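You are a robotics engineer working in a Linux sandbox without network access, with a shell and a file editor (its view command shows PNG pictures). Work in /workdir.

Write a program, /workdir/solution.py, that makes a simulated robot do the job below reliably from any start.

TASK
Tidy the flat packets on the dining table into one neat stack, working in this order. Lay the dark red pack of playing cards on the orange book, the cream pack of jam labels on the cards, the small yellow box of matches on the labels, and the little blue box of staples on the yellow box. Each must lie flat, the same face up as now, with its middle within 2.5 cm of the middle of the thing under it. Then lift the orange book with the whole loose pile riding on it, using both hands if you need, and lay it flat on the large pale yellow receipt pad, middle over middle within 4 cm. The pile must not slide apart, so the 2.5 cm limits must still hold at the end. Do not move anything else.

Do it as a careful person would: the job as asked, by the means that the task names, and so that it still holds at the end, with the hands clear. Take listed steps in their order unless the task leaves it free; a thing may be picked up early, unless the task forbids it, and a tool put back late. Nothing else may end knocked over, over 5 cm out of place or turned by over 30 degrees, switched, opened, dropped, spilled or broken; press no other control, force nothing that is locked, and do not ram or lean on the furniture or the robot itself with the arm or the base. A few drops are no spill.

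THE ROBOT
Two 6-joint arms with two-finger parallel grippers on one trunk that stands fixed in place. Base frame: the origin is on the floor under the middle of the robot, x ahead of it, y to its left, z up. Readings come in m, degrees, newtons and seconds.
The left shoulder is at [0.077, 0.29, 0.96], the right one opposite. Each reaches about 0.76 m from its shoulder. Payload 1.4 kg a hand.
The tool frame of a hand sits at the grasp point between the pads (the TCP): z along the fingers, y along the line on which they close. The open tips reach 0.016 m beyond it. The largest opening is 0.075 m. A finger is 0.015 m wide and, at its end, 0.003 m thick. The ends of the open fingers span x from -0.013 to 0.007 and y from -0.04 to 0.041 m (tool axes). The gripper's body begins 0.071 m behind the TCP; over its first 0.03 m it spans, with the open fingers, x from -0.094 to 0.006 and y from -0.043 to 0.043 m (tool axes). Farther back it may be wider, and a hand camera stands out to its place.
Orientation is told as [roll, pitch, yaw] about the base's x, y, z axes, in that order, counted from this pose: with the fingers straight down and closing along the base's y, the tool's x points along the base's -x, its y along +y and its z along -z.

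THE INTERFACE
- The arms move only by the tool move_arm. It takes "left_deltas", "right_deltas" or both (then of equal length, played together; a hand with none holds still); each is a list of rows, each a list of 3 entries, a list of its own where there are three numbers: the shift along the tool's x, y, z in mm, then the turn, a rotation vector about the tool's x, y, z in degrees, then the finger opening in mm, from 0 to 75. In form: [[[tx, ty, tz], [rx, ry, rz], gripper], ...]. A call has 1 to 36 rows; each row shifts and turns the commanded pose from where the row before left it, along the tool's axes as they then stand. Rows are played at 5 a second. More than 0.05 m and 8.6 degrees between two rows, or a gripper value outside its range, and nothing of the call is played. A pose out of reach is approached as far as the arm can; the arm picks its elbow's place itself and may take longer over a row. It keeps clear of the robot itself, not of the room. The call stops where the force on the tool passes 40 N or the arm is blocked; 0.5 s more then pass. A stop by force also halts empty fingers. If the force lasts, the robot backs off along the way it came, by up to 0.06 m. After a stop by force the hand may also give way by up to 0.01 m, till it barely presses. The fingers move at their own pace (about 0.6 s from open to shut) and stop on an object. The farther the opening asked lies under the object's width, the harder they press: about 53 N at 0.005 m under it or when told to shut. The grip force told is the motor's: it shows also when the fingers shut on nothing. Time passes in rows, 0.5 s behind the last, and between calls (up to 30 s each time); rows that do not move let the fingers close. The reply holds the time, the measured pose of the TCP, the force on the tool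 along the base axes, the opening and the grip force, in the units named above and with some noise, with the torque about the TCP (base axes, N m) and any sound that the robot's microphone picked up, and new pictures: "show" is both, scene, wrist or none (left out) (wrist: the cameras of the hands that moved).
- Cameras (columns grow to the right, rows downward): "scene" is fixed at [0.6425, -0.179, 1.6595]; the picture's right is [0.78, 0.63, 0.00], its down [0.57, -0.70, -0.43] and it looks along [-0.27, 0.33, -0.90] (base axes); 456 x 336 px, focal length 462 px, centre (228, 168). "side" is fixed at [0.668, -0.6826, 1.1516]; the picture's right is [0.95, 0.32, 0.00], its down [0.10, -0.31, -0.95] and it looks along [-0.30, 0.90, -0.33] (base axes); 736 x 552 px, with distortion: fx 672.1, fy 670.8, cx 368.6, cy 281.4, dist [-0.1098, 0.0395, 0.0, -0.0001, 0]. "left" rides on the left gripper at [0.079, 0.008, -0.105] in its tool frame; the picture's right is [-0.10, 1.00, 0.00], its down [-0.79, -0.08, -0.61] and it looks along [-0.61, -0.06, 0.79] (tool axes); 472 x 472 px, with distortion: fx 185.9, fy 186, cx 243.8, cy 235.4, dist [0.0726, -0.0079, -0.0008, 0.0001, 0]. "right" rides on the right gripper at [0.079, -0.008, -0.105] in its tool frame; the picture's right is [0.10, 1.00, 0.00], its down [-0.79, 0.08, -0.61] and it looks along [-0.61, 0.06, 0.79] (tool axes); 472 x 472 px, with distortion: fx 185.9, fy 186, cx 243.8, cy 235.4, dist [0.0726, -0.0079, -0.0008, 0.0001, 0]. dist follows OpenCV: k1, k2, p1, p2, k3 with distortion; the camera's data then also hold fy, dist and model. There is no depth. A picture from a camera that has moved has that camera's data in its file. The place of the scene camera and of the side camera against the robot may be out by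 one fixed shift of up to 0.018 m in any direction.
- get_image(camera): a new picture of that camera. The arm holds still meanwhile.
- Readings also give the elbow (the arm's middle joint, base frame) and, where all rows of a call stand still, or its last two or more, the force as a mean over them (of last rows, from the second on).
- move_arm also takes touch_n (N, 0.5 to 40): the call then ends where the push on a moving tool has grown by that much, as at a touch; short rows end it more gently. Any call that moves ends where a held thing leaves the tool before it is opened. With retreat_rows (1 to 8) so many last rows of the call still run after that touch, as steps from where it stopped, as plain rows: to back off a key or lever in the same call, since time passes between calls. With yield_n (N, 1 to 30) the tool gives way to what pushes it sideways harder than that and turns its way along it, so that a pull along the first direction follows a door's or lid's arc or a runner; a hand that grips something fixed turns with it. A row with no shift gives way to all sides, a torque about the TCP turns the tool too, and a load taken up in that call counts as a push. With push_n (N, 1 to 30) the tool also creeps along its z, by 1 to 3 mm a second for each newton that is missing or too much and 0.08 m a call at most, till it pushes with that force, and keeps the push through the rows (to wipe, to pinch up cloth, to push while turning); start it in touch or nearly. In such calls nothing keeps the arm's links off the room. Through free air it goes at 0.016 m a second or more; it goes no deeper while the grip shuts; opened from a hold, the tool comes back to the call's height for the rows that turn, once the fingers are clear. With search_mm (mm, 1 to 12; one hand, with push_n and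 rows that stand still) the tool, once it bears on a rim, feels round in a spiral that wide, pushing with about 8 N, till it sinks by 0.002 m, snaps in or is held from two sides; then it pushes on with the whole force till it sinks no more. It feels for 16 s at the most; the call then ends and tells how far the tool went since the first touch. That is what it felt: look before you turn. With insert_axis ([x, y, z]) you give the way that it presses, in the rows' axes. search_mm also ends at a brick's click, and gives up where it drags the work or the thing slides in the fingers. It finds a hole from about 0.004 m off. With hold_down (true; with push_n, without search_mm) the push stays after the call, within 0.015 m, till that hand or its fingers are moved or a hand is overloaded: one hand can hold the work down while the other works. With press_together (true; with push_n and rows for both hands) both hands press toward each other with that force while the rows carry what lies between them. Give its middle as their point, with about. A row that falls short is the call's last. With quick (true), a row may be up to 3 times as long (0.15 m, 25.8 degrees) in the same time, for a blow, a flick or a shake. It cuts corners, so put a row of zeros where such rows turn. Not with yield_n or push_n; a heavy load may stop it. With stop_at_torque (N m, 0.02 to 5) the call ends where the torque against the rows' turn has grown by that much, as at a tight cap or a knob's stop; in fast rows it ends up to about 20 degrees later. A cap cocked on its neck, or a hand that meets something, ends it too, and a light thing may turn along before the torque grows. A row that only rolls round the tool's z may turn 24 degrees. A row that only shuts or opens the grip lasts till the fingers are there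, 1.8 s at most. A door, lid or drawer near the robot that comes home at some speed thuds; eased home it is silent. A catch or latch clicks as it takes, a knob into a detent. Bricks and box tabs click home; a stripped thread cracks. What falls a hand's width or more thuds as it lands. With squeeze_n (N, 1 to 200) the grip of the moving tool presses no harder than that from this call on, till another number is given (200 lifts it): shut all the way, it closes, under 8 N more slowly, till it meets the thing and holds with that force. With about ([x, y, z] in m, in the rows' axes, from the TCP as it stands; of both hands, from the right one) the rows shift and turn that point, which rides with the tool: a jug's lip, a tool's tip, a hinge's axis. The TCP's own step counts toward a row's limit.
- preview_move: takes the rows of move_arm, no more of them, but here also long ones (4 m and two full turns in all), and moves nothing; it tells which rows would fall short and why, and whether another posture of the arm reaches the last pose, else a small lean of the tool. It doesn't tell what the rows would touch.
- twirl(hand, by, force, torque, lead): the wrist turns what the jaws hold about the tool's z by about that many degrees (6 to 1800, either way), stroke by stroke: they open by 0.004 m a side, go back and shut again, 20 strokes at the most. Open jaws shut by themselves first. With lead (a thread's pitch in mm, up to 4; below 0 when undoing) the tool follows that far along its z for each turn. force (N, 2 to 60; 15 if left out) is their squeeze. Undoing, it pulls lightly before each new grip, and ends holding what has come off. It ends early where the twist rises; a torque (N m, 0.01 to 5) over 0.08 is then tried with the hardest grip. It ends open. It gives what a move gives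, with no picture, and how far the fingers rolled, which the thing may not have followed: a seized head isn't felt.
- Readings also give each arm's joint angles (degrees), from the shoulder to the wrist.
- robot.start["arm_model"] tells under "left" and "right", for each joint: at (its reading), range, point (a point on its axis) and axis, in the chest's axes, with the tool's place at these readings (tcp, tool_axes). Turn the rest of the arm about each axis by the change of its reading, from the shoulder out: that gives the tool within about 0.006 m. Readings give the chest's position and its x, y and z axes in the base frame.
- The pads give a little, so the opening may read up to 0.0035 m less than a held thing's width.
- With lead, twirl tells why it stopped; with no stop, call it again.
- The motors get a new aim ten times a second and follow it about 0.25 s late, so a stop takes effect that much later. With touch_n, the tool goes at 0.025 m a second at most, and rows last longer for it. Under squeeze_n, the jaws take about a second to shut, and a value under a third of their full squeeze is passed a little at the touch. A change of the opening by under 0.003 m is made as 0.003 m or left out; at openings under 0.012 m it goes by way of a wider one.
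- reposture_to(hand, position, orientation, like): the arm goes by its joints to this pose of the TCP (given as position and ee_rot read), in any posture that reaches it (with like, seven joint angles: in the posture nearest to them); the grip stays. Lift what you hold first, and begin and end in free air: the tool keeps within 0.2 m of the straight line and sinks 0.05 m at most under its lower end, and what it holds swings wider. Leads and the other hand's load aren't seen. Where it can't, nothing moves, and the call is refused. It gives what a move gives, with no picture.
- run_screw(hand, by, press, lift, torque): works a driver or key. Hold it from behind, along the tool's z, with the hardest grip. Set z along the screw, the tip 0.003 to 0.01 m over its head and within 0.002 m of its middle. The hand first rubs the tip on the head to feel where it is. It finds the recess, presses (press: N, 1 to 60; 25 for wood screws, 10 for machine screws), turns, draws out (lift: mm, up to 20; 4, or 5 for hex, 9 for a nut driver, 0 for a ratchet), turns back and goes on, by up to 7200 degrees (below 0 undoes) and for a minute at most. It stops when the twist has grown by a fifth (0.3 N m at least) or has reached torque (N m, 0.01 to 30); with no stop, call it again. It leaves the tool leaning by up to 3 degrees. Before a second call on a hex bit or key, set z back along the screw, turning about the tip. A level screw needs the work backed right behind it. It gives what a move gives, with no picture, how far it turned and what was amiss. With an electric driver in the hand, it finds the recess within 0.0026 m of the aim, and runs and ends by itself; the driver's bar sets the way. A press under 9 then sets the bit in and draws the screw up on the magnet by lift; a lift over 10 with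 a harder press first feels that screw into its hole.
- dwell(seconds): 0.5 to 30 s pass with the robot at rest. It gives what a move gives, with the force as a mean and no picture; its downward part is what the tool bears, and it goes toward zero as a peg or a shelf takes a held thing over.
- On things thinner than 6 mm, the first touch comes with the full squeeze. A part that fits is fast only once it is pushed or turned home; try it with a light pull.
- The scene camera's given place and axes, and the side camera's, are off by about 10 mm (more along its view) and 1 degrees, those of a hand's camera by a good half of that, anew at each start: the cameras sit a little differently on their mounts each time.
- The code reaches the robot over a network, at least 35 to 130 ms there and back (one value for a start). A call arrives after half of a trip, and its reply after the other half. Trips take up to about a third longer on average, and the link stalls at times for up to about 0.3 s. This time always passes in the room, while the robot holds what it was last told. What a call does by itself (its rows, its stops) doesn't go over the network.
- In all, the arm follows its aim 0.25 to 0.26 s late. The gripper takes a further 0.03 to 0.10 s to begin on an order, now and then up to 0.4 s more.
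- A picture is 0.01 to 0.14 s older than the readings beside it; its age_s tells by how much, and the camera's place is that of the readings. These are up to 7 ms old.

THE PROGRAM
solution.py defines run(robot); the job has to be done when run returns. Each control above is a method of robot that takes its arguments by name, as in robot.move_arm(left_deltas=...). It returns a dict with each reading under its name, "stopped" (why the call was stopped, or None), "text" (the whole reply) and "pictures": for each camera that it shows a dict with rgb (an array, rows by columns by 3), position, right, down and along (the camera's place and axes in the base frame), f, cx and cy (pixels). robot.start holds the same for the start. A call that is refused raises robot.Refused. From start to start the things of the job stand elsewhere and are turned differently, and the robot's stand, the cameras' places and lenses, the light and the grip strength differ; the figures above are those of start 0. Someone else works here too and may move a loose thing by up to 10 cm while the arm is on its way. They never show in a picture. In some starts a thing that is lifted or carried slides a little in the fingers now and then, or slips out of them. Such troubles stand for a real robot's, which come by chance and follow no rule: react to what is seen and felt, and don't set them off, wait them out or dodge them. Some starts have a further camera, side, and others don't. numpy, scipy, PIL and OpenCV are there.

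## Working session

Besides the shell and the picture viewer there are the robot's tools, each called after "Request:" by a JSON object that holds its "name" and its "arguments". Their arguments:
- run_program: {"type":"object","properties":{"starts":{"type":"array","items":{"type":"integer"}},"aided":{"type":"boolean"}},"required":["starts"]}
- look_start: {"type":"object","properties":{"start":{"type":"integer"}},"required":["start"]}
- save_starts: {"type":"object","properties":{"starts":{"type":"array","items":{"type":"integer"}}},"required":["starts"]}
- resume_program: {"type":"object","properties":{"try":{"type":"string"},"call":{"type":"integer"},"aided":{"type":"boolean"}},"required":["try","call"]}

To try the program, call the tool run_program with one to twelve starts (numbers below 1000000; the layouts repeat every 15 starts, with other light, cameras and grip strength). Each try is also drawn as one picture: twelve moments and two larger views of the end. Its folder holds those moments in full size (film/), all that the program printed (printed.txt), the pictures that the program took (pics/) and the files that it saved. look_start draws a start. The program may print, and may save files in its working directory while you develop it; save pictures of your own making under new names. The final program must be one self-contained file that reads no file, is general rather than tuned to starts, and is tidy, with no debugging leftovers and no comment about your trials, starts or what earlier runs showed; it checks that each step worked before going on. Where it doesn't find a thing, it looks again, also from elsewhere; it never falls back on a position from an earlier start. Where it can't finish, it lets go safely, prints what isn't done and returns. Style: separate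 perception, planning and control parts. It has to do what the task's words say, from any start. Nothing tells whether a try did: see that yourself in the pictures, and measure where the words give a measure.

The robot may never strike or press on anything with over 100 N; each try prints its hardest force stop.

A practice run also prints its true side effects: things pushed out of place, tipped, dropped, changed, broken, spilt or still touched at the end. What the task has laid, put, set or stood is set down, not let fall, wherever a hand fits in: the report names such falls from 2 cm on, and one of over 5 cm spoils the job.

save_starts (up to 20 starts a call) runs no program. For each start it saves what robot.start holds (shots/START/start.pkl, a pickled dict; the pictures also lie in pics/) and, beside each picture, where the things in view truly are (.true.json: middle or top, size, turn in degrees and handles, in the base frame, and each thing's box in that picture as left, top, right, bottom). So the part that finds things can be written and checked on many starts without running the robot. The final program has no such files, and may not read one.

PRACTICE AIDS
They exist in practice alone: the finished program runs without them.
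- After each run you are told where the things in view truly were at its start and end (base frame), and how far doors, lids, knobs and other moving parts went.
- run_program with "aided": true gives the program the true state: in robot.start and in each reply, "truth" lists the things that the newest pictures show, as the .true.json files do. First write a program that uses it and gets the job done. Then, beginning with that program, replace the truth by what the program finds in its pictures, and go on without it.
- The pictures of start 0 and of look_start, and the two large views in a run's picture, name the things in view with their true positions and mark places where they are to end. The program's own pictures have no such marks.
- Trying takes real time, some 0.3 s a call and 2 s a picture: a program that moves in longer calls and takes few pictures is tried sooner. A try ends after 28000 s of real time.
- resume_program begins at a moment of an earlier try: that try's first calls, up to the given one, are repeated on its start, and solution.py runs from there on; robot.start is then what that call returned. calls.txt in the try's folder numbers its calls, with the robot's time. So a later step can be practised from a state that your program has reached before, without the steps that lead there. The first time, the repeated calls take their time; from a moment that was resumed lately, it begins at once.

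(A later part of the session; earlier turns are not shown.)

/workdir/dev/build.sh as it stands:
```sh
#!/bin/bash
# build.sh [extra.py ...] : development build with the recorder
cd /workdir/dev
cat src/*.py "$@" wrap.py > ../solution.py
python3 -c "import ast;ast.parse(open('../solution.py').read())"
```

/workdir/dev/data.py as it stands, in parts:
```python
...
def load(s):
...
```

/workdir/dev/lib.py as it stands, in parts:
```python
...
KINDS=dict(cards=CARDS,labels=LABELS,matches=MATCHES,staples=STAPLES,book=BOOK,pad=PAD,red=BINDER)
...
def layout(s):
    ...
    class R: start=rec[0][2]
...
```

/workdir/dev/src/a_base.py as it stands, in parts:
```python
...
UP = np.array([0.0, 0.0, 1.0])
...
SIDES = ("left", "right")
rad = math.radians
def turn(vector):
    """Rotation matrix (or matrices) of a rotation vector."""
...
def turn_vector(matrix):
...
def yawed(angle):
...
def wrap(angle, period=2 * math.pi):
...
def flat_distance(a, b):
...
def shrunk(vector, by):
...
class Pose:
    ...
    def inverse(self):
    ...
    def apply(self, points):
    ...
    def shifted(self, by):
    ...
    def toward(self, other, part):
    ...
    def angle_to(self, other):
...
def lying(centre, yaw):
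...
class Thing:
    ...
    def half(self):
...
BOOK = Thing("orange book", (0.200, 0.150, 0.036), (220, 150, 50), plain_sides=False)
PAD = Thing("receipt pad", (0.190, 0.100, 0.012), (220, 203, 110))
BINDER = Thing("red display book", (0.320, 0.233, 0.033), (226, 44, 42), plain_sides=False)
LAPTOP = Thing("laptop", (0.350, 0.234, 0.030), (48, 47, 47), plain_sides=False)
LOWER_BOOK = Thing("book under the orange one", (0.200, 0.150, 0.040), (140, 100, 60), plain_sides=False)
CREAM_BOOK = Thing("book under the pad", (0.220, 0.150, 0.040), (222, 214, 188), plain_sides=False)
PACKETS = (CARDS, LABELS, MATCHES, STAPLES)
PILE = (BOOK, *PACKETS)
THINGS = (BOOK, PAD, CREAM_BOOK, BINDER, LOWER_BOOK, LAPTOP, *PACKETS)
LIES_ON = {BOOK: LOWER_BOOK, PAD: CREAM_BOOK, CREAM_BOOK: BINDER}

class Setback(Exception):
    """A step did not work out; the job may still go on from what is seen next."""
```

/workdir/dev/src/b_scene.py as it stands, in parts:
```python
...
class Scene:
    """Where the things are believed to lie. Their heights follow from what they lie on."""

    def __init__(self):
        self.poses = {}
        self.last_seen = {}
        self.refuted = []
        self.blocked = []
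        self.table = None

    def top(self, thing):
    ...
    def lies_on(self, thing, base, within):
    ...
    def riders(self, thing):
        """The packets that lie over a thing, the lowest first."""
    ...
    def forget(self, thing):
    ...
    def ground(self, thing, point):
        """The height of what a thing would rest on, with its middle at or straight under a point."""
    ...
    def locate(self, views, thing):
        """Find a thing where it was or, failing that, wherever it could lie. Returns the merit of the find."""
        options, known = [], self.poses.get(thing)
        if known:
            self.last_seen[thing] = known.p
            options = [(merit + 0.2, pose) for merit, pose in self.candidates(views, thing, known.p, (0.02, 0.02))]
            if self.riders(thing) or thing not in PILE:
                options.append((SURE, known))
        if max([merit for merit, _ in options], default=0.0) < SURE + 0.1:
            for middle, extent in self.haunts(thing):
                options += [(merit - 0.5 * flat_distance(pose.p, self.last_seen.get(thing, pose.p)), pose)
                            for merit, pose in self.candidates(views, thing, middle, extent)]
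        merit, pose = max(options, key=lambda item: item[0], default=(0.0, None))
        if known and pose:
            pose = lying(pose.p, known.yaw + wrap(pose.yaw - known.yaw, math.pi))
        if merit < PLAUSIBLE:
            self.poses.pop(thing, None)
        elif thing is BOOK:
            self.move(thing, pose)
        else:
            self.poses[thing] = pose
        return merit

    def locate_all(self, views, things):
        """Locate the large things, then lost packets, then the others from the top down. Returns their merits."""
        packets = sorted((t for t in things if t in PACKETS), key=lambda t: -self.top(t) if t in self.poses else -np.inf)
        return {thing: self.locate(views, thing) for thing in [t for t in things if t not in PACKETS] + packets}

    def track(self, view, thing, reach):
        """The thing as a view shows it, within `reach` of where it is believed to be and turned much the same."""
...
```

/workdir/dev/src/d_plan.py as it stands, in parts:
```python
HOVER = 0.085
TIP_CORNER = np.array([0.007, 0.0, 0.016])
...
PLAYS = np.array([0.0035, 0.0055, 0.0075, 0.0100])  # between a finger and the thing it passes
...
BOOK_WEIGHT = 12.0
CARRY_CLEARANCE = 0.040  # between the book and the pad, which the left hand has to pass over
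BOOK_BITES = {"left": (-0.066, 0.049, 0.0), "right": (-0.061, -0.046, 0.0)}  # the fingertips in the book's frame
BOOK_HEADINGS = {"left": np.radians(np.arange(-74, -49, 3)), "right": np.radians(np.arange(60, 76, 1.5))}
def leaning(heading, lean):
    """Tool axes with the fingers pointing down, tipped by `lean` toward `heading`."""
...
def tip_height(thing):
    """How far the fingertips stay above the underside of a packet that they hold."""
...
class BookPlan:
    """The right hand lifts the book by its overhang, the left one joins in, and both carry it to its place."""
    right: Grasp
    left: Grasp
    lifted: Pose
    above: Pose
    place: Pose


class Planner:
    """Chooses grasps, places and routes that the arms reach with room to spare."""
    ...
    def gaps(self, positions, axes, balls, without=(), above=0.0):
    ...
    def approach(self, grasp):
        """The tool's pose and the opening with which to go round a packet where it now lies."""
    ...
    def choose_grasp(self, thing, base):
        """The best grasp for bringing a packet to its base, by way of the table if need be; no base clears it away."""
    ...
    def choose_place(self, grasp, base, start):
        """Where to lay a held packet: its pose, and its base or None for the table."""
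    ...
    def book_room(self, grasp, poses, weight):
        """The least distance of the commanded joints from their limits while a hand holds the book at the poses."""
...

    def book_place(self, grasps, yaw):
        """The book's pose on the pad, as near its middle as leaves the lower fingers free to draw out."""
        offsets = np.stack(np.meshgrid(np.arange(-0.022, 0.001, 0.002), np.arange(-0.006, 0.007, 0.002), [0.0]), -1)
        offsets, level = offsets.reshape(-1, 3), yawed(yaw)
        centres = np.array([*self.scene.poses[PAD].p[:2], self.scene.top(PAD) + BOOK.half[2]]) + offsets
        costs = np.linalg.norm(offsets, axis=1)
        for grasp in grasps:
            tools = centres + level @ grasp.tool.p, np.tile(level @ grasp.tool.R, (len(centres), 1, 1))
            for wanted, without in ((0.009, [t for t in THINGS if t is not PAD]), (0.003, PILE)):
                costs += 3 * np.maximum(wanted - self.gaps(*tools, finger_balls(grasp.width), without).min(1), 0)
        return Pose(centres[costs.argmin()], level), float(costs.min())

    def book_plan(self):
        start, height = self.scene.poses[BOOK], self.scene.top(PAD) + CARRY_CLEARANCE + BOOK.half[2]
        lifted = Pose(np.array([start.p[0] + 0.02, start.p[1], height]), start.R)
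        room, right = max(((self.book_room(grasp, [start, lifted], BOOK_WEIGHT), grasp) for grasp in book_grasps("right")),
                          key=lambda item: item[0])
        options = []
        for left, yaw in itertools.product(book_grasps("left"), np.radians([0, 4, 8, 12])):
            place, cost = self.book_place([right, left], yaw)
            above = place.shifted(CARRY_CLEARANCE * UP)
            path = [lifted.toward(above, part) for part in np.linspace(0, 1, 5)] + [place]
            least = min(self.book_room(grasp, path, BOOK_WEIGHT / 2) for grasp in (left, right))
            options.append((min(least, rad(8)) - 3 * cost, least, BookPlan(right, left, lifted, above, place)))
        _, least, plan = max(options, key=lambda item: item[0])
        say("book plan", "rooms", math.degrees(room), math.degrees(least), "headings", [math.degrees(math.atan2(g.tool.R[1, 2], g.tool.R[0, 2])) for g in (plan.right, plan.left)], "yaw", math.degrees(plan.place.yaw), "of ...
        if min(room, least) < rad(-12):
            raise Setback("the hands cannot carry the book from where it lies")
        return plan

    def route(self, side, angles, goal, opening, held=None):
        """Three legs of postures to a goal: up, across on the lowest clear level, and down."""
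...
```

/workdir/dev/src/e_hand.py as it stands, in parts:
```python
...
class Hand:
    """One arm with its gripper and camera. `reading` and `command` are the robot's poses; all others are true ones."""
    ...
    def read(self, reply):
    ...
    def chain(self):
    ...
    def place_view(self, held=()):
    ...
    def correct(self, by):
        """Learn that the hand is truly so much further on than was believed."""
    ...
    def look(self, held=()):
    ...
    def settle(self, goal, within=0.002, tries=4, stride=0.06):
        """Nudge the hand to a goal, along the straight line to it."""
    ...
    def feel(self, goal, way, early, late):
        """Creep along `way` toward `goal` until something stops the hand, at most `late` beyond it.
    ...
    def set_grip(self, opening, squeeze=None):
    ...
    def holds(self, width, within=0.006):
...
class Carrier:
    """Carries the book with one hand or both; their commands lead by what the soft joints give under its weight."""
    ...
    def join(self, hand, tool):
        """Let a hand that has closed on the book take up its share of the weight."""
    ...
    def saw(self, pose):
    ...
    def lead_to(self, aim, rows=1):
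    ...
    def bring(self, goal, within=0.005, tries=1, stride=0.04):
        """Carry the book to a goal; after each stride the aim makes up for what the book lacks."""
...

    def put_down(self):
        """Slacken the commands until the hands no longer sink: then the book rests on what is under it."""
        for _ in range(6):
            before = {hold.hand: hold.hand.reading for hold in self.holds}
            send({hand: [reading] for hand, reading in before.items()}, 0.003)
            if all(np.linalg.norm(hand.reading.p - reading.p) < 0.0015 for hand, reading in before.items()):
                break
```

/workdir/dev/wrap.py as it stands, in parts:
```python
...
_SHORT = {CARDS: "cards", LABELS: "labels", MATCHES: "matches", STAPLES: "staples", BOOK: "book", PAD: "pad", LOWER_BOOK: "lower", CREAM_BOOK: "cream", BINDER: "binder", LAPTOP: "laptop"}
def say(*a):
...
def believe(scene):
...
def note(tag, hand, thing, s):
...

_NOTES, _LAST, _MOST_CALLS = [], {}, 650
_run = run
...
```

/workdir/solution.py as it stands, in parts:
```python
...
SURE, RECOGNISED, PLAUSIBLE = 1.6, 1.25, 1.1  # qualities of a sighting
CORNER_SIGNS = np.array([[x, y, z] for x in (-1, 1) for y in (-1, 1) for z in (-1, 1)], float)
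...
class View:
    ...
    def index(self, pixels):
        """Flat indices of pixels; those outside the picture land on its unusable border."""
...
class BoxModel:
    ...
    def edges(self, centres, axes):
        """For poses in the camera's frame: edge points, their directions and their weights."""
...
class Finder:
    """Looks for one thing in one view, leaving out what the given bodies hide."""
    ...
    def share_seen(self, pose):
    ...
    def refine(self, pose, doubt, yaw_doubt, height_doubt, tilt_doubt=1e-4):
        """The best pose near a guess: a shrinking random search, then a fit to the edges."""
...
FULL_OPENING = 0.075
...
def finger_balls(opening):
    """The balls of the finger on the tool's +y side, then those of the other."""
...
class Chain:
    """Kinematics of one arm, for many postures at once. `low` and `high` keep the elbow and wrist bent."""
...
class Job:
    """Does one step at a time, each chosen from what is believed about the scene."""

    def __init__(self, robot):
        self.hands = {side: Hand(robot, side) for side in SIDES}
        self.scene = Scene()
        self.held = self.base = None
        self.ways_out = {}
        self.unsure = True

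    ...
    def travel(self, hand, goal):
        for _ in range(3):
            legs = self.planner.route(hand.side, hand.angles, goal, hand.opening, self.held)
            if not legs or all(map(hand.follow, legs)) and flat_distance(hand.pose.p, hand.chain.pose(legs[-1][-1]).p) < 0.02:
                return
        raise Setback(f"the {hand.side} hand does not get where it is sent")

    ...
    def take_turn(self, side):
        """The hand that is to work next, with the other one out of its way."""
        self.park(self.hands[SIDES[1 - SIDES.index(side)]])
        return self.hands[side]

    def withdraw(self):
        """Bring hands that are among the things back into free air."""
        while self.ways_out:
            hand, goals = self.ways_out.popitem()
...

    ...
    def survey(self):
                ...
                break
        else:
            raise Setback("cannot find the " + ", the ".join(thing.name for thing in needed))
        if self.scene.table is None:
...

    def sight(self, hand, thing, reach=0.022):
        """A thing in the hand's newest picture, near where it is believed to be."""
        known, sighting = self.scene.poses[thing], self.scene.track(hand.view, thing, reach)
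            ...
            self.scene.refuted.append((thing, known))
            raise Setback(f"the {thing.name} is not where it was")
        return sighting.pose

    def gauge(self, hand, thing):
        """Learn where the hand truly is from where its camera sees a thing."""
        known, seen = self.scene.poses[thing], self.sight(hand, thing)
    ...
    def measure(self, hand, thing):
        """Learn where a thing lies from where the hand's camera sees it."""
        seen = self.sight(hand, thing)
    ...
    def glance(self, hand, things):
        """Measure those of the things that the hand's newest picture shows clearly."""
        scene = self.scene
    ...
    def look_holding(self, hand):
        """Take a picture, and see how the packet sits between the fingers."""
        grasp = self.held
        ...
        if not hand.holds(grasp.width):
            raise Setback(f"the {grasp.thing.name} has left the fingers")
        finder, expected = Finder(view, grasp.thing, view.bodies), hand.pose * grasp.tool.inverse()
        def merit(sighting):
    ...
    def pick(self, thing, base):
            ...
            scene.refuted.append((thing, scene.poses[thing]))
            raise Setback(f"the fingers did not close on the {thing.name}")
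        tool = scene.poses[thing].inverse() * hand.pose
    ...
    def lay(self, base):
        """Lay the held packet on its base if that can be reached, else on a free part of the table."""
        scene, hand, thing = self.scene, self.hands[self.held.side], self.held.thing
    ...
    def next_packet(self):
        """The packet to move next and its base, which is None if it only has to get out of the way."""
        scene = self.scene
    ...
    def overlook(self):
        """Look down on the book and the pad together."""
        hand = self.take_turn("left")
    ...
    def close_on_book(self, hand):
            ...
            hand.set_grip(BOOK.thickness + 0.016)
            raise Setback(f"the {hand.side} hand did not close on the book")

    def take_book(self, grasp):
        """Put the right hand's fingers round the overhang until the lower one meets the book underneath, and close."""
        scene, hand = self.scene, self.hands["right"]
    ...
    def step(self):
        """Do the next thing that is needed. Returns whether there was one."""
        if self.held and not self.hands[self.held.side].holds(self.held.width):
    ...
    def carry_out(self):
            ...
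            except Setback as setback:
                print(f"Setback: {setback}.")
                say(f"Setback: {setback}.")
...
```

```bash
cd /workdir/dev; export OMP_NUM_THREADS=1
python3 - <<'E'
def sub(path, old, new):
    s=open(path).read(); assert s.count(old)==1,(path,old,s.count(old)); open(path,'w').write(s.replace(old,new))
P='src/b_scene.py'
sub(P,'''        if max([merit for merit, _ in options], default=0.0) < SURE + 0.1:
''','''        covered = known and thing in PACKETS and self.riders(thing)
        if not covered and max([merit for merit, _ in options], default=0.0) < SURE + 0.1:
''')
sub(P,'''    def locate_all(self, views, things):
        """Locate the large things, then lost packets, then the others from the top down. Returns their merits."""
        packets = sorted((t for t in things if t in PACKETS), key=lambda t: -self.top(t) if t in self.poses else -np.inf)
        return {thing: self.locate(views, thing) for thing in [t for t in things if t not in PACKETS] + packets}
''','''    def locate_all(self, views):
        """Locate the large things, then lost packets, then the others from the top down. Returns their merits."""
        packets = sorted(PACKETS, key=lambda t: -self.top(t) if t in self.poses else -np.inf)
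        return {thing: self.locate(views, thing) for thing in (*LARGE_THINGS, *packets)}
''')
sub('src/a_base.py','''THINGS = (BOOK, PAD, CREAM_BOOK, BINDER, LOWER_BOOK, LAPTOP, *PACKETS)
''','''LARGE_THINGS = (BOOK, PAD, CREAM_BOOK, BINDER, LOWER_BOOK, LAPTOP)
THINGS = (*LARGE_THINGS, *PACKETS)
''')
P='src/d_plan.py'
sub(P,'"left": (-0.066, 0.049, 0.0)','"left": (-0.068, 0.051, 0.0)')
s=open(P).read(); a=s.index('    def book_place(self'); b=s.index('    def book_plan(self')
s=s[:a]+'''    def book_place(self, tools, yaw):
        """The book's pose on the pad, as near its middle as leaves the lower fingers free; and a cost."""
        steps = np.arange(-BOOK_OFFSET, BOOK_OFFSET + 0.001, 0.002)
        offsets, level = np.stack(np.meshgrid(steps, steps, [0.0]), -1).reshape(-1, 3), yawed(yaw)
        offsets = offsets[np.linalg.norm(offsets, axis=1) <= BOOK_OFFSET + 1e-6]
        centres = np.array([*self.scene.poses[PAD].p[:2], self.scene.top(PAD) + BOOK.half[2]]) + offsets
        costs, fingers = np.linalg.norm(offsets, axis=1), finger_balls(BOOK.thickness)
        for tool in tools:
            hands = centres + level @ tool.p, np.tile(level @ tool.R, (len(centres), 1, 1))
            beside_pad = self.gaps(*hands, fingers, [t for t in THINGS if t is not PAD]).min(1)
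            over_rest = self.gaps(*hands, fingers, [*PILE, PAD]).min(1)
            costs += 3 * np.maximum(0.015 - beside_pad, 0) + 5 * np.maximum(0.003 - over_rest, 0)
        return Pose(centres[costs.argmin()], level), float(costs.min())

'''+s[b:]
open(P,'w').write(s)
sub(P,'''np.radians([0, 4, 8, 12])):
            place, cost = self.book_place([right, left], yaw)''','''np.radians([-7, -5, -3, 0, 5])):
            place, cost = self.book_place([right.tool, left.tool], yaw)''')
sub(P,'''BOOK_BITES =''','''BOOK_OFFSET = 0.026  # the most by which the book's middle is laid beside the pad's, to make room for the fingers
BOOK_BITES =''')
sub(P,"min(least, rad(8)) - 3 * cost","min(least, rad(6)) - 3 * cost")
sub(P,"    above: Pose\n    place: Pose\n","    above: Pose\n")
sub(P,"BookPlan(right, left, lifted, above, place)","BookPlan(right, left, lifted, above)")
sub(P,"math.degrees(plan.place.yaw), \"offset\", plan.place.p -","math.degrees(plan.above.yaw), \"offset\", plan.above.p -")

P='src/e_hand.py'
sub(P,'''    def put_down(self):
''','''    def lower(self, place):
        """Sink in short steps until the book stops sinking. Returns whether it has come down to its place."""
        stalls = 0
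        for _ in range(12):
            lacking = place.p - self.pose.p
            step = float(np.clip(0.002 - lacking[2], 0.004, 0.008))
            self.lead_to(self.aim.shifted(shrunk(lacking * [1, 1, 0], 0.002) * (not stalls) - step * UP))
            height = self.pose.p[2] - place.p[2]
            stalls = stalls + 1 if -lacking[2] - height < 0.3 * step else 0
            say("   lower", 1000 * (self.pose.p - place.p), np.degrees(turn_vector(self.pose.R)), "aim", self.aim.p)
            if height < -0.002 or stalls >= (1 if height < 0.002 else 2):
                break
        return height < 0.006

    def slacken(self):
''')
sub(P,'''"""Slacken the commands until the hands no longer sink: then the book rests on what is under it."""''','''"""Take the lead out of the commands until the hands no longer sink: then they bear nothing."""''')
E
cat > src/f_job.py <<'E'


PACKET_SQUEEZE, FULL_SQUEEZE = 15.0, 200.0
WELL_PLACED, STILL_PLACED, ON_THE_PAD = 0.015, 0.020, 0.039
MOST_SETBACKS, MOST_STEPS = 5, 60

# Where the hands look from, as (x, y, z, lean in degrees): a first round, and another if that one leaves doubt.
LOOKOUTS = ({"left": [(0.38, 0.30, 0.97, 5), (0.38, 0.10, 0.97, 5), (0.42, 0.12, 1.02, 35)],
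             "right": [(0.38, -0.02, 0.97, 5), (0.40, -0.22, 0.97, 5), (0.40, -0.15, 1.02, 35)]},
            {"left": [(0.46, 0.38, 0.99, 15), (0.48, 0.20, 1.00, 15), (0.46, 0.04, 1.00, 20)],
             "right": [(0.48, -0.10, 1.00, 15), (0.46, -0.34, 0.99, 15), (0.34, -0.12, 0.97, 20)]})


def parking(side):
    sign = 1 if side == "left" else -1
    return Pose(np.array([0.27, sign * 0.47, 0.98]), leaning(sign * rad(20), rad(10)))


def if_possible():
    """Context for an action that the job can do without."""
    return contextlib.suppress(Setback)


class Job:
    """Does one step at a time, each chosen from what is believed about the scene."""

    def __init__(self, robot):
        self.hands = {side: Hand(robot, side) for side in SIDES}
        self.scene = Scene()
        self.held = self.base = None
        self.ways_out, self.trusted, self.fallen = {}, {}, set()
        self.unsure = True

    @property
    def planner(self):
        return Planner(self.scene, {side: hand.chain for side, hand in self.hands.items()})

    # ---- moving about ----

    def travel(self, hand, goal):
        for _ in range(3):
            legs = self.planner.route(hand.side, hand.angles, goal, hand.opening, self.held)
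            if not legs or all(map(hand.follow, legs)) and flat_distance(hand.pose.p, hand.chain.pose(legs[-1][-1]).p) < 0.02:
                return
        raise Setback(f"the {hand.side} hand does not get where it is sent")

    def park(self, hand):
        if flat_distance(hand.pose.p, parking(hand.side).p) > 0.03:
            self.travel(hand, parking(hand.side))

    def take_turn(self, side):
        """The hand that is to work next, with the other one out of its way."""
        self.park(self.hands[SIDES[1 - SIDES.index(side)]])
        return self.hands[side]

    def withdraw(self):
        """Bring hands that are among the things back into free air."""
        for hand, goals in list(self.ways_out.items()):
            for goal in goals:
                hand.settle(goal, 0.006, 2)
            del self.ways_out[hand]

    # ---- looking ----

    def trust_calibrations(self):
        self.trusted = {hand: copy.deepcopy(hand.calibration) for hand in self.hands.values()}

    def restore_calibrations(self):
        """Forget what the hands have learnt under load or in a step that went wrong."""
        for hand, calibration in self.trusted.items():
            hand.calibration = copy.deepcopy(calibration)

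    def survey(self):
        """Find all things, looking from further places if the first round leaves doubt."""
        scene, views, before = self.scene, [], dict(self.scene.poses)
        self.restore_calibrations()
        for lookouts in LOOKOUTS:
            for side in SIDES:
                hand = self.take_turn(side)
                hand.set_grip(FULL_OPENING)
                for *position, lean in lookouts[side]:
                    self.travel(hand, Pose(np.array(position), leaning(0.0, rad(lean))))
                    views.append(hand.look())
            scene.poses = dict(before)
            merits = scene.locate_all(views)
            say("merits", *[f"{_SHORT[t]} {m:.2f}" for t, m in merits.items()])
            if min(merits[thing] for thing in (*PILE, PAD)) > SURE - 0.1:
                break
        believe(self.scene)
        if missing := [thing.name for thing in (*PILE, PAD) if thing not in scene.poses]:
            raise Setback("cannot find the " + ", the ".join(missing))
        if scene.table is None:
            corners = np.vstack([scene.corners(thing) for thing in scene.poses])[:, :2]
            scene.table = corners.min(0), corners.max(0)
        self.unsure = False

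    def sight(self, hand, thing):
        """A thing in the hand's newest picture, near where it is believed to be."""
        known, sighting = self.scene.poses[thing], self.scene.track(hand.view, thing, 0.022)
        note("sight", hand, thing, sighting)
        if sighting.merit(known) < RECOGNISED or abs(wrap(sighting.pose.yaw - known.yaw)) > rad(10):
            self.scene.refuted.append((thing, known))
            raise Setback(f"the {thing.name} is not where it was")
        return sighting.pose

    def gauge(self, hand, thing):
        """Learn where the hand truly is from where its camera sees a thing."""
        known, seen = self.scene.poses[thing], self.sight(hand, thing)
        say("  gauge", 1000 * (known.p - seen.p))
        hand.correct(known.p - seen.p)
        self.scene.poses[thing] = lying(known.p, seen.yaw)

    def measure(self, hand, thing):
        """Learn where a thing lies from where the hand's camera sees it."""
        seen = self.sight(hand, thing)
        self.scene.move(thing, lying([*seen.p[:2], self.scene.poses[thing].p[2]], seen.yaw))

    def glance(self, hand, things, share=0.6):
        """Measure those of the things that the hand's newest picture shows clearly."""
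        scene = self.scene
        for thing in things:
            known = scene.poses.get(thing)
            if known and scene.finder(hand.view, thing, known.p[2]).share_seen(known) > share:
                sighting = scene.track(hand.view, thing, 0.015)
                note("glance", hand, thing, sighting)
                if sighting.quality > SURE:
                    scene.poses[thing] = lying([*sighting.pose.p[:2], known.p[2]], sighting.pose.yaw)

    def look_holding(self, hand):
        """Take a picture, and see how the packet sits between the fingers."""
        grasp = self.held
        view = hand.look([(hand.pose * grasp.tool.inverse()).apply(CORNER_SIGNS * grasp.thing.half)])
        if not hand.holds(grasp.width):
            raise Setback(f"the {grasp.thing.name} has left the fingers")
        finder, expected = Finder(view, grasp.thing, view.bodies), hand.pose * grasp.tool.inverse()
        sighting = finder.refine(expected, 0.003, rad(2), 0.002, rad(2))
        if sighting.merit(expected) < SURE:
            wider = finder.refine(expected, 0.008, rad(2), 0.005, rad(8))
            sighting = max(sighting, wider, key=lambda s: s.merit(expected))
        note("held", hand, grasp.thing, sighting)
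        say("  in hand", 1000 * (sighting.pose.p - expected.p), math.degrees(sighting.pose.angle_to(expected)), hand.opening)
        if sighting.merit(expected) > RECOGNISED:
            self.held = replace(grasp, tool=sighting.pose.inverse() * hand.pose)
        hand.place_view([(hand.pose * self.held.tool.inverse()).apply(CORNER_SIGNS * grasp.thing.half)])

    # ---- the packets ----

    def pick(self, thing, base):
        scene, grasp = self.scene, self.planner.choose_grasp(thing, base)
        hand = self.take_turn(grasp.side)
        say("pick", thing.name, grasp.side, "lean", np.degrees(np.arccos(-grasp.tool.R[2, 2])).round(), "width", grasp.width)
        goal, opening = self.planner.approach(grasp)
        hand.set_grip(opening)
        self.travel(hand, goal.shifted(HOVER * UP))
        overlap = thing.thickness - tip_height(thing)
        for height in (overlap + 0.014, overlap + 0.008):
            hand.look()
            self.gauge(hand, thing)
            self.glance(hand, [t for t in PACKETS if t is not thing and t not in scene.riders(BOOK)])
            goal, opening = self.planner.approach(grasp)
            if abs(opening - hand.grip) > 0.001:
                hand.set_grip(opening)
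            if flat_distance(hand.pose.p, goal.p) > 0.008:
                hand.settle(Pose(np.array([*goal.p[:2], hand.pose.p[2]]), goal.R), 0.005, 1)
            self.ways_out[hand] = [goal.shifted(HOVER * UP)]
            hand.settle(goal.shifted(height * UP))
        on_packet = any(thing in scene.riders(t) for t in PACKETS)
        late = 0.0 if tip_height(thing) > 0.002 else -0.002 if on_packet else 0.003
        hand.feel(goal, -UP, overlap - 0.004, late)
        hand.set_grip(0.0, PACKET_SQUEEZE)
        if not hand.holds(grasp.width):
            hand.set_grip(opening)
            scene.refuted.append((thing, scene.poses[thing]))
            raise Setback(f"the fingers did not close on the {thing.name}")
        tool = scene.poses[thing].inverse() * hand.pose
        self.held = replace(grasp, tool=Pose(tool.p - grasp.tool.R[:, 1] * (tool.p @ grasp.tool.R[:, 1]), grasp.tool.R))
        scene.forget(thing)
        self.fallen.discard(thing)
        self.withdraw()

    def release(self, hand, place):
        """Open the fingers from the packet that has been lowered to its place, and leave it."""
        grasp, self.held = self.held, None
        centre = (hand.pose * grasp.tool.inverse()).p
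        self.scene.poses[grasp.thing] = lying([*centre[:2], place.p[2]], place.yaw)
        self.ways_out[hand] = [hand.pose.shifted(0.065 * UP)]
        hand.set_grip(grasp.width + 2 * PLAYS[1])
        self.withdraw()

    def lay(self, base):
        """Lay the held packet on its base if that can be reached, else on a free part of the table."""
        scene, hand, thing = self.scene, self.hands[self.held.side], self.held.thing
        place, base = self.planner.choose_place(self.held, base, hand.pose.p)
        say("lay", thing.name, "on", base and base.name, place.p, math.degrees(place.yaw))
        hover = (place * self.held.tool).shifted((0.055 if base else HOVER) * UP)
        self.travel(hand, hover)
        self.look_holding(hand)
        if base:
            self.gauge(hand, base)
        self.ways_out[hand] = [hover]
        hand.settle((place * self.held.tool).shifted(0.015 * UP))
        self.look_holding(hand)
        tips = self.held.tool.apply(TIP_CORNER)[2] + thing.half[2]
        scene.blocked.append(place.p)
        hand.feel(place * self.held.tool, -UP, 0.008, min(0.003, tips - 0.001))
        scene.blocked.pop()
        self.release(hand, place)
        hand.look()
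        if base:
            with if_possible():
                self.gauge(hand, BOOK)
        self.measure(hand, thing)

    def lay_anywhere(self):
        """Lower the held packet to whatever is straight under it."""
        hand, thing = self.hands[self.held.side], self.held.thing
        pose = hand.pose * self.held.tool.inverse()
        place = lying([*pose.p[:2], self.scene.ground(thing, pose.p) + thing.half[2]], pose.yaw)
        with if_possible():
            hand.feel(hand.pose.shifted(place.p - pose.p), -UP, 0.01, 0.003)
        self.release(hand, place)

    def notice_loss(self):
        """Take note if the held packet has left the fingers."""
        if self.held and not self.hands[self.held.side].holds(self.held.width):
            self.scene.last_seen[self.held.thing] = self.hands[self.held.side].pose.p
            self.fallen.add(self.held.thing)
            self.held, self.unsure = None, True

    def next_packet(self):
        """The packet to move next and its base, which is None if it only has to get out of the way."""
        scene = self.scene
        for base, thing in zip(PILE, PACKETS):
            if thing in self.fallen or not scene.lies_on(thing, base, STILL_PLACED if scene.riders(thing) else WELL_PLACED):
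                place = scene.poses[base]
                in_the_way = scene.riders(thing) + [t for t in scene.riders(base) if t is not thing
                                                    and flat_distance(scene.poses[t].p, place.p) < 0.11]
                return (max(in_the_way, key=scene.top), None) if in_the_way else (thing, base)
        return None

    # ---- the book ----

    def overlook(self):
        """Look down on the book and the pad together."""
        hand = self.take_turn("left")
        hand.set_grip(FULL_OPENING)
        self.travel(hand, Pose(np.array([0.45, self.scene.poses[PAD].p[1] - 0.09, 1.03]), leaning(0.0, rad(35))))
        hand.look()
        return hand

    def look_at_book(self, hand, expected):
        """Take a picture from beside the book, with the pile left out of the room's edges."""
        self.scene.move(BOOK, expected)
        hand.look([self.scene.corners(thing) for thing in PILE])

    def see_book(self, hand, expected):
        """The pose of the book, which may be tilted, in the hand's newest picture; else the expected one."""
        finder = Finder(hand.view, BOOK, hand.view.bodies)
        sighting = max((finder.refine(expected, doubt, 5 * doubt, doubt, 6 * doubt) for doubt in (0.003, 0.008)),
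                       key=lambda s: s.quality)
        note("watch", hand, BOOK, sighting)
        say("  watch", 1000 * (sighting.pose.p - expected.p), np.degrees(turn_vector(sighting.pose.R)), "believed", np.degrees(turn_vector(expected.R)))
        self.scene.move(BOOK, sighting.pose if sighting.quality > PLAUSIBLE else expected)
        return self.scene.poses[BOOK]

    def watch_book(self, carrier, hand):
        """See from a hand's camera how the lifted book lies in the hands."""
        self.look_at_book(hand, carrier.pose)
        carrier.saw(self.see_book(hand, carrier.pose))

    def close_on_book(self, hand):
        hand.set_grip(0.0, FULL_SQUEEZE)
        if not hand.holds(BOOK.thickness, 0.003):
            hand.set_grip(BOOK.thickness + 0.016)
            raise Setback(f"the {hand.side} hand did not close on the book")

    def take_book(self, grasp):
        """Put the right hand's fingers round the overhang until the lower one meets the book underneath, and close."""
        scene, hand = self.scene, self.hands["right"]
        hand.set_grip(BOOK.thickness + 0.016)
        for height, move in ((0.05, self.travel), (0.002, Hand.settle)):
            goal = (scene.poses[BOOK] * grasp.tool).shifted(0.001 * UP)
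            way = goal.R[:, 2]
            goal = Pose(goal.p, turn(rad(2) * goal.R[:, 0]) @ goal.R)
            move(hand, goal.shifted(height * UP - 0.045 * way))
            self.ways_out[hand] = [goal.shifted(0.002 * UP - 0.045 * way), goal.shifted(0.07 * UP - 0.045 * way)]
            hand.look()
            self.gauge(hand, BOOK)
        hand.settle(goal.shifted(-0.036 * way))
        hand.feel(goal, way, 0.010, 0.003)
        self.close_on_book(hand)
        return hand, Pose(scene.poses[BOOK].inverse().apply(hand.pose.p) * [1, 1, 0], grasp.tool.R)

    def lift_book(self, carrier, plan):
        """Raise the book level with the right hand, then close the left hand on its other edge."""
        hand = self.hands["left"]
        carrier.bring(carrier.aim.shifted(0.015 * UP), tries=2)
        for goal in (carrier.pose.toward(plan.lifted, 0.5), plan.lifted):
            self.watch_book(carrier, hand)
            carrier.bring(Pose(goal.p, plan.lifted.R), tries=3)
        for away in (0.040, 0.0):
            self.watch_book(carrier, hand)
            hand.settle(carrier.pose * plan.left.tool.shifted([0.0, away, 0.0]), 0.003, 3, 0.025)
        self.close_on_book(hand)
        carrier.join(hand, carrier.pose.inverse() * hand.pose)

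    def carry_book(self, carrier, plan):
        """Bring the book over the pad with both hands and lower it, with the lower fingers beside the pad."""
        left, right = (self.hands[side] for side in SIDES)
        self.watch_book(carrier, right)
        carrier.bring(plan.above)
        self.watch_book(carrier, left)
        self.look_at_book(right, carrier.pose)
        right.place_view([self.scene.corners(BOOK)])
        with if_possible():
            self.gauge(right, PAD)
        right.view.bodies.pop()
        carrier.saw(self.see_book(right, carrier.pose))
        place, _ = self.planner.book_place([hold.tool for hold in carrier.holds], plan.above.yaw)
        say("book place", place.p - self.scene.poses[PAD].p, _, [h.tool.apply(TIP_CORNER) for h in carrier.holds])
        for retreat in (0.0, 0.007):
            place = place.shifted([-retreat, 0.0, 0.0])
            carrier.bring(place.shifted(0.020 * UP), 0.003, 2)
            if carrier.lower(place):
                break

    def let_go_of_book(self, carrier):
        """Draw the fingers out from the resting book, one hand after the other, until the picture shows them clear."""
        carrier.slacken()
        book = carrier.pose
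        for hold in carrier.holds:
            hand = hold.hand
            hand.set_grip(BOOK.thickness + 0.012)
            way = hand.pose.R[:, 2] * [1, 1, 0]
            for _ in range(3):
                bite = BOOK.half[1] - abs(book.inverse().apply(hand.pose.apply(TIP_CORNER))[1])
                say("  bite", hand.side, bite, hand.pose.p[2] - book.p[2])
                if bite < -0.015:
                    break
                clear = hand.pose.shifted(-way * (bite + 0.03) / abs(way @ book.R[:, 1]) - 0.002 * UP)
                hand.settle(clear, 0.006, 3, 0.010)
                self.look_at_book(hand, book)
                book = self.see_book(hand, book)
            self.ways_out[hand] = [hand.pose.shifted(0.06 * UP - 0.005 * way)]

    def move_book(self):
        scene, left = self.scene, self.overlook()
        self.gauge(left, BOOK)
        self.measure(left, PAD)
        self.glance(left, [CREAM_BOOK, *PACKETS])
        believe(scene)
        if self.next_packet():
            return
        self.trust_calibrations()
        start, plan = scene.poses[BOOK], self.planner.book_plan()
        waiting = plan.lifted * plan.left.tool.shifted([0.0, 0.055, 0.0])
        left.set_grip(BOOK.thickness + 0.022)
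        self.travel(left, waiting)
        left.look()
        with if_possible():
            self.gauge(left, BOOK)
        self.ways_out[left] = [waiting, waiting.shifted(0.03 * UP)]
        carrier, first_hold = Carrier(start), self.take_book(plan.right)
        try:
            carrier.join(*first_hold)
            self.lift_book(carrier, plan)
            self.carry_book(carrier, plan)
        except Setback:
            if len(carrier.holds) == 1:
                with if_possible():
                    left.settle(waiting, 0.006, 2)
                    carrier.bring(start.shifted(0.015 * UP))
                    carrier.lower(start)
            raise
        finally:
            self.let_go_of_book(carrier)
        self.withdraw()
        self.check_book()

    def check_book(self):
        """See how the book and its pile have come to lie."""
        scene = self.scene
        self.restore_calibrations()
        book = scene.poses[BOOK]
        scene.move(BOOK, lying([*book.p[:2], scene.top(PAD) + BOOK.half[2]], book.yaw))
        hand = self.overlook()
        self.measure(hand, BOOK)
        self.glance(hand, [PAD], share=0.15)
        self.glance(hand, PACKETS[:-1])
        self.measure(hand, PACKETS[-1])
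        believe(scene)

    # ---- the order of work ----

    def step(self):
        """Do the next thing that is needed. Returns whether there was one."""
        self.notice_loss()
        self.withdraw()
        if self.held:
            self.lay(None if self.unsure else self.base)
        elif self.unsure:
            self.survey()
        elif move := self.next_packet():
            self.base = move[1]
            self.pick(*move)
        elif not self.scene.lies_on(BOOK, PAD, ON_THE_PAD):
            self.move_book()
        else:
            return False
        return True

    def wind_up(self):
        """Leave the hands empty and clear of everything."""
        with if_possible():
            self.withdraw()
        for lay in (lambda: self.lay(None), self.lay_anywhere):
            self.notice_loss()
            if self.held:
                with if_possible():
                    lay()
        for hand in self.hands.values():
            with if_possible():
                self.park(hand)

    def report(self):
        goals = [(thing, base, STILL_PLACED) for base, thing in zip(PILE, PACKETS)] + [(BOOK, PAD, ON_THE_PAD)]
        undone = [f"the {thing.name} does not lie on the middle of the {base.name}"
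                  for thing, base, within in goals if not self.scene.lies_on(thing, base, within)]
        if self.unsure:
            undone.append("the last state could not be confirmed")
        print("Not done: " + "; ".join(undone) + "." if undone else "Done: the book lies on the pad with its pile.")

    def carry_out(self):
        setbacks = 0
        for _ in range(MOST_STEPS):
            try:
                if not self.step():
                    break
                self.trust_calibrations()
            except Setback as setback:
                print(f"Setback: {setback}.")
                say(f"Setback: {setback}.")
                setbacks, self.unsure = setbacks + 1, True
                if setbacks > MOST_SETBACKS:
                    break
        self.wind_up()
        self.report()


def run(robot):
    Job(robot).carry_out()
E
sed -i 's/_NOTES, _LAST, _MOST_CALLS = \[\], {}, 650/_NOTES, _LAST, _MOST_CALLS = [], {}, 800/' wrap.py
./build.sh; python3 -m pyflakes ../solution.py 2>&1 | head
cat > k6.py <<'E'
from lib import *
for s in (0,1,8):
    d,_=load(s); P=layout(s); P['cons']=lying(P['cons'].p,0); sc=Scene(); sc.poses={KINDS[k]:p for k,p in P.items()}
    t=time.time(); Planner(sc,{side:Chain(d,side) for side in SIDES}).book_plan(); print(time.time()-t)
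E
python3 k6.py
```

```text
python3.13: No module named pyflakes
book plan rooms -1.158 3.455 headings [75.0, -59.00000000000001] yaw -5.0 offset [-0.024 -0.01   0.064]
1.1462361812591553
book plan rooms 0.488 3.89 headings [75.0, -56.0] yaw -7.0 offset [-0.022 -0.006  0.064]
1.1503398418426514
book plan rooms 0.35 0.761 headings [72.0, -53.0] yaw -7.0 offset [-0.02  -0.006  0.064]
1.0202863216400146
```

```bash
cd /workdir/dev; export OMP_NUM_THREADS=1
python3 - <<'E'
def sub(path, old, new):
    s=open(path).read(); assert s.count(old)==1,(path,old,s.count(old)); open(path,'w').write(s.replace(old,new))
sub('src/d_plan.py','''            least = min(self.book_room(grasp, path, BOOK_WEIGHT / 2) for grasp in (left, right))
            options.append((min(least, rad(6)) - 3 * cost, least, BookPlan(right, left, lifted, above)))
''','''            rooms = [self.book_room(grasp, path, BOOK_WEIGHT / 2) for grasp in (left, right)]
            options.append((np.minimum(rooms, rad(8)).sum() - 3 * cost, min(rooms), BookPlan(right, left, lifted, above)))
''')
sub('src/e_hand.py',"if height < -0.002 or stalls >= (1 if height < 0.002 else 2):","if height < -0.002 or stalls > max(height, 0.0) / 0.005:")
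E
./build.sh; python3 k6.py
```

```text
book plan rooms -1.158 3.455 headings [75.0, -59.00000000000001] yaw -5.0 offset [-0.024 -0.01   0.064]
1.069542407989502
book plan rooms 0.488 3.909 headings [75.0, -62.0] yaw -5.0 offset [-0.024 -0.01   0.064]
1.0569043159484863
book plan rooms 0.35 0.761 headings [72.0, -62.0] yaw -5.0 offset [-0.022 -0.004  0.064]
0.9611556529998779
```

Request:
{"name": "run_program", "arguments": {"starts": [3,16,22,8], "aided": true}}

```text
start 3: the program ran to its end; ended at 506 s after 330 calls; force stops 0; side effects: none; picture: runs/012_start3/film.png
truly, at the start (base frame, m): pack of playing cards middle [0.377, 0.278, 0.758], turned 180.0 degrees; confitures cookery book middle [0.57, -0.09, 0.808], turned 90.0 degrees; pack of jam labels middle [0.489, -0.244, 0.754], turned -153.0 degrees; box of matches middle [0.406, 0.09, 0.76], turned -87.0 degrees; box of staples middle [0.413, -0.019, 0.757], turned -58.0 degrees; pad of rent receipts middle [0.64, 0.13, 0.829], turned 180.0 degrees; pains cookery book middle [0.57, -0.06, 0.77], turned 90.0 degrees
truly, at the end (base frame, m): pack of playing cards middle [0.617, 0.127, 0.879], turned 82.0 degrees; confitures cookery book middle [0.618, 0.127, 0.853], turned 3.0 degrees; pack of jam labels middle [0.615, 0.13, 0.891], turned 173.0 degrees; box of matches middle [0.616, 0.13, 0.905], turned 173.0 degrees; box of staples middle [0.617, 0.131, 0.923], turned -6.0 degrees; pad of rent receipts middle [0.64, 0.13, 0.829], turned 180.0 degrees; black lead middle [0.578, -0.378, 0.752]; laptop lid middle [0.618, -0.499, 0.776], turned to -0.0 degrees (shut 0.0, open 130.0); black laptop middle [0.618, -0.505, 0.76], turned -3.0 degrees; teaspoon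 middle [0.64, 0.558, 0.754], turned -100.0 degrees; torch button middle [0.649, 0.36, 0.77], slid to -0.0 (shut 0.0, open 0.002)
truly, parts that move: laptop lid turns from 0 (shut) to 130 (open) degrees: -0 at the start, -0 to -0 on the way, -0 at the end; torch button slides from 0 (shut) to 2 (open) mm: -0 at the start, -0 to -0 on the way, -0 at the end; red display book cover turns from 0 (shut) to 170 (open) degrees: -0 at the start, -0 to -0 on the way, -0 at the end; torch crank turns from 0 (shut) to 360 (open) degrees: 0 at the start, 0 to 0 on the way, 0 at the end
Done: the book lies on the pad with its pile.

start 16: the program ran to its end; ended at 547 s after 327 calls; force stops 0; side effects: none; picture: runs/012_start16/film.png
truly, at the start (base frame, m): pack of playing cards middle [0.36, 0.282, 0.758], turned 180.0 degrees; confitures cookery book middle [0.57, -0.09, 0.808], turned 90.0 degrees; pack of jam labels middle [0.446, -0.195, 0.754], turned -170.0 degrees; box of matches middle [0.417, 0.092, 0.76], turned -180.0 degrees; box of staples middle [0.399, -0.001, 0.757], turned -138.0 degrees; pad of rent receipts middle [0.64, 0.13, 0.829], turned 180.0 degrees; pains cookery book middle [0.57, -0.06, 0.77], turned 90.0 degrees; black lead middle [0.578, -0.378, 0.752]; teaspoon middle [0.64, 0.558, 0.754], turned -100.0 degrees; torch button middle [0.649, 0.36, 0.77], slid to -0.0 (shut 0.0, open 0.002)
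truly, at the end (base frame, m): pack of playing cards middle [0.616, 0.124, 0.879], turned 84.0 degrees; confitures cookery book middle [0.617, 0.127, 0.853], turned 4.0 degrees; pack of jam labels middle [0.615, 0.126, 0.891], turned 174.0 degrees; box of matches middle [0.611, 0.126, 0.905], turned 175.0 degrees; box of staples middle [0.612, 0.124, 0.923], turned 176.0 degrees; pad of rent receipts middle [0.64, 0.13, 0.829], turned 180.0 degrees; black lead middle [0.578, -0.378, 0.752]; laptop lid middle [0.618, -0.499, 0.776], turned to -0.0 degrees (shut 0.0, open 130.0); black laptop middle [0.618, -0.505, 0.76], turned -3.0 degrees; teaspoon middle [0.64, 0.558, 0.754], turned -100.0 degrees; torch button middle [0.649, 0.36, 0.77], slid to -0.0 (shut 0.0, open 0.002)
truly, parts that move: torch button slides from 0 (shut) to 2 (open) mm: -0 at the start, -0 to -0 on the way, -0 at the end; laptop lid turns from 0 (shut) to 130 (open) degrees: -0 at the start, -0 to -0 on the way, -0 at the end; red display book cover turns from 0 (shut) to 170 (open) degrees: -0 at the start, -0 to -0 on the way, -0 at the end; torch crank turns from 0 (shut) to 360 (open) degrees: 0 at the start, 0 to 0 on the way, 0 at the end
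Setback: the orange book is not where it was.
Done: the book lies on the pad with its pile.

start 22: the program ran to its end; ended at 470 s after 288 calls; force stops 0; side effects: none; picture: runs/012_start22/film.png
truly, at the start (base frame, m): pack of playing cards middle [0.356, 0.352, 0.758], turned 180.0 degrees; confitures cookery book middle [0.57, -0.04, 0.808], turned 90.0 degrees; pack of jam labels middle [0.452, -0.176, 0.754], turned -180.0 degrees; box of matches middle [0.406, 0.206, 0.76], turned 35.0 degrees; box of staples middle [0.351, 0.007, 0.757], turned -69.0 degrees; pad of rent receipts middle [0.64, 0.18, 0.829], turned 180.0 degrees; pains cookery book middle [0.57, -0.01, 0.77], turned 90.0 degrees; red display book cover middle [0.63, 0.206, 0.782], turned to -0.0 degrees (shut 0.0, open 170.0); conserves cookery book middle [0.64, 0.18, 0.803], turned 92.0 degrees; red display book middle [0.63, 0.198, 0.765], turned -90.0 degrees; black lead middle [0.578, -0.328, 0.752]; torch button middle [0.649, 0.41, 0.77], slid to -0.0 (shut 0.0, open 0.002)
truly, at the end (base frame, m): pack of playing cards middle [0.612, 0.167, 0.879], turned 69.0 degrees; confitures cookery book middle [0.617, 0.168, 0.853], turned 10.0 degrees; pack of jam labels middle [0.611, 0.17, 0.891], turned 159.0 degrees; box of matches middle [0.609, 0.171, 0.905], turned -20.0 degrees; box of staples middle [0.61, 0.173, 0.923], turned 163.0 degrees; pad of rent receipts middle [0.64, 0.18, 0.829], turned -180.0 degrees; laptop lid middle [0.618, -0.449, 0.776], turned to -0.0 degrees (shut 0.0, open 130.0); black lead middle [0.578, -0.328, 0.752]; black laptop middle [0.618, -0.455, 0.76], turned -3.0 degrees; torch button middle [0.649,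 0.41, 0.77], slid to -0.0 (shut 0.0, open 0.002); teaspoon middle [0.64, 0.608, 0.754], turned -100.0 degrees
truly, parts that move: red display book cover turns from 0 (shut) to 170 (open) degrees: -0 at the start, -0 to -0 on the way, -0 at the end; torch button slides from 0 (shut) to 2 (open) mm: -0 at the start, -0 to -0 on the way, -0 at the end; laptop lid turns from 0 (shut) to 130 (open) degrees: -0 at the start, -0 to -0 on the way, -0 at the end; torch crank turns from 0 (shut) to 360 (open) degrees: 0 at the start, 0 to 0 on the way, 0 at the end
Done: the book lies on the pad with its pile.

start 8: the program ran to its end; ended at 595 s after 350 calls; force stops 0; side effects: none; picture: runs/012_start8/film.png
truly, at the start (base frame, m): pack of playing cards middle [0.425, 0.257, 0.758], turned 180.0 degrees; confitures cookery book middle [0.57, -0.14, 0.808], turned 90.0 degrees; pack of jam labels middle [0.389, -0.272, 0.754], turned 3.0 degrees; box of matches middle [0.393, 0.012, 0.76], turned 175.0 degrees; box of staples middle [0.384, -0.186, 0.757], turned 82.0 degrees; pad of rent receipts middle [0.64, 0.08, 0.829], turned 180.0 degrees; pains cookery book middle [0.57, -0.11, 0.77], turned 90.0 degrees
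truly, at the end (base frame, m): pack of playing cards middle [0.615, 0.075, 0.879], turned -99.0 degrees; confitures cookery book middle [0.616, 0.07, 0.853], turned 8.0 degrees; pack of jam labels middle [0.618, 0.076, 0.891], turned -10.0 degrees; box of matches middle [0.617, 0.077, 0.905], turned 171.0 degrees; box of staples middle [0.616, 0.079, 0.923], turned -8.0 degrees; pad of rent receipts middle [0.64, 0.08, 0.829], turned 180.0 degrees; black lead middle [0.578, -0.428, 0.752]; laptop lid middle [0.618, -0.549, 0.776], turned to -0.0 degrees (shut 0.0, open 130.0); black laptop middle [0.618, -0.555, 0.76], turned -3.0 degrees; teaspoon middle [0.64, 0.508, 0.754], turned -100.0 degrees
truly, parts that move: laptop lid turns from 0 (shut) to 130 (open) degrees: -0 at the start, -0 to -0 on the way, -0 at the end; torch button slides from 0 (shut) to 2 (open) mm: -0 at the start, -0 to -0 on the way, -0 at the end; red display book cover turns from 0 (shut) to 170 (open) degrees: -0 at the start, -0 to -0 on the way, -0 at the end; torch crank turns from 0 (shut) to 360 (open) degrees: 0 at the start, 0 to 0 on the way, 0 at the end
Done: the book lies on the pad with its pile.
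```

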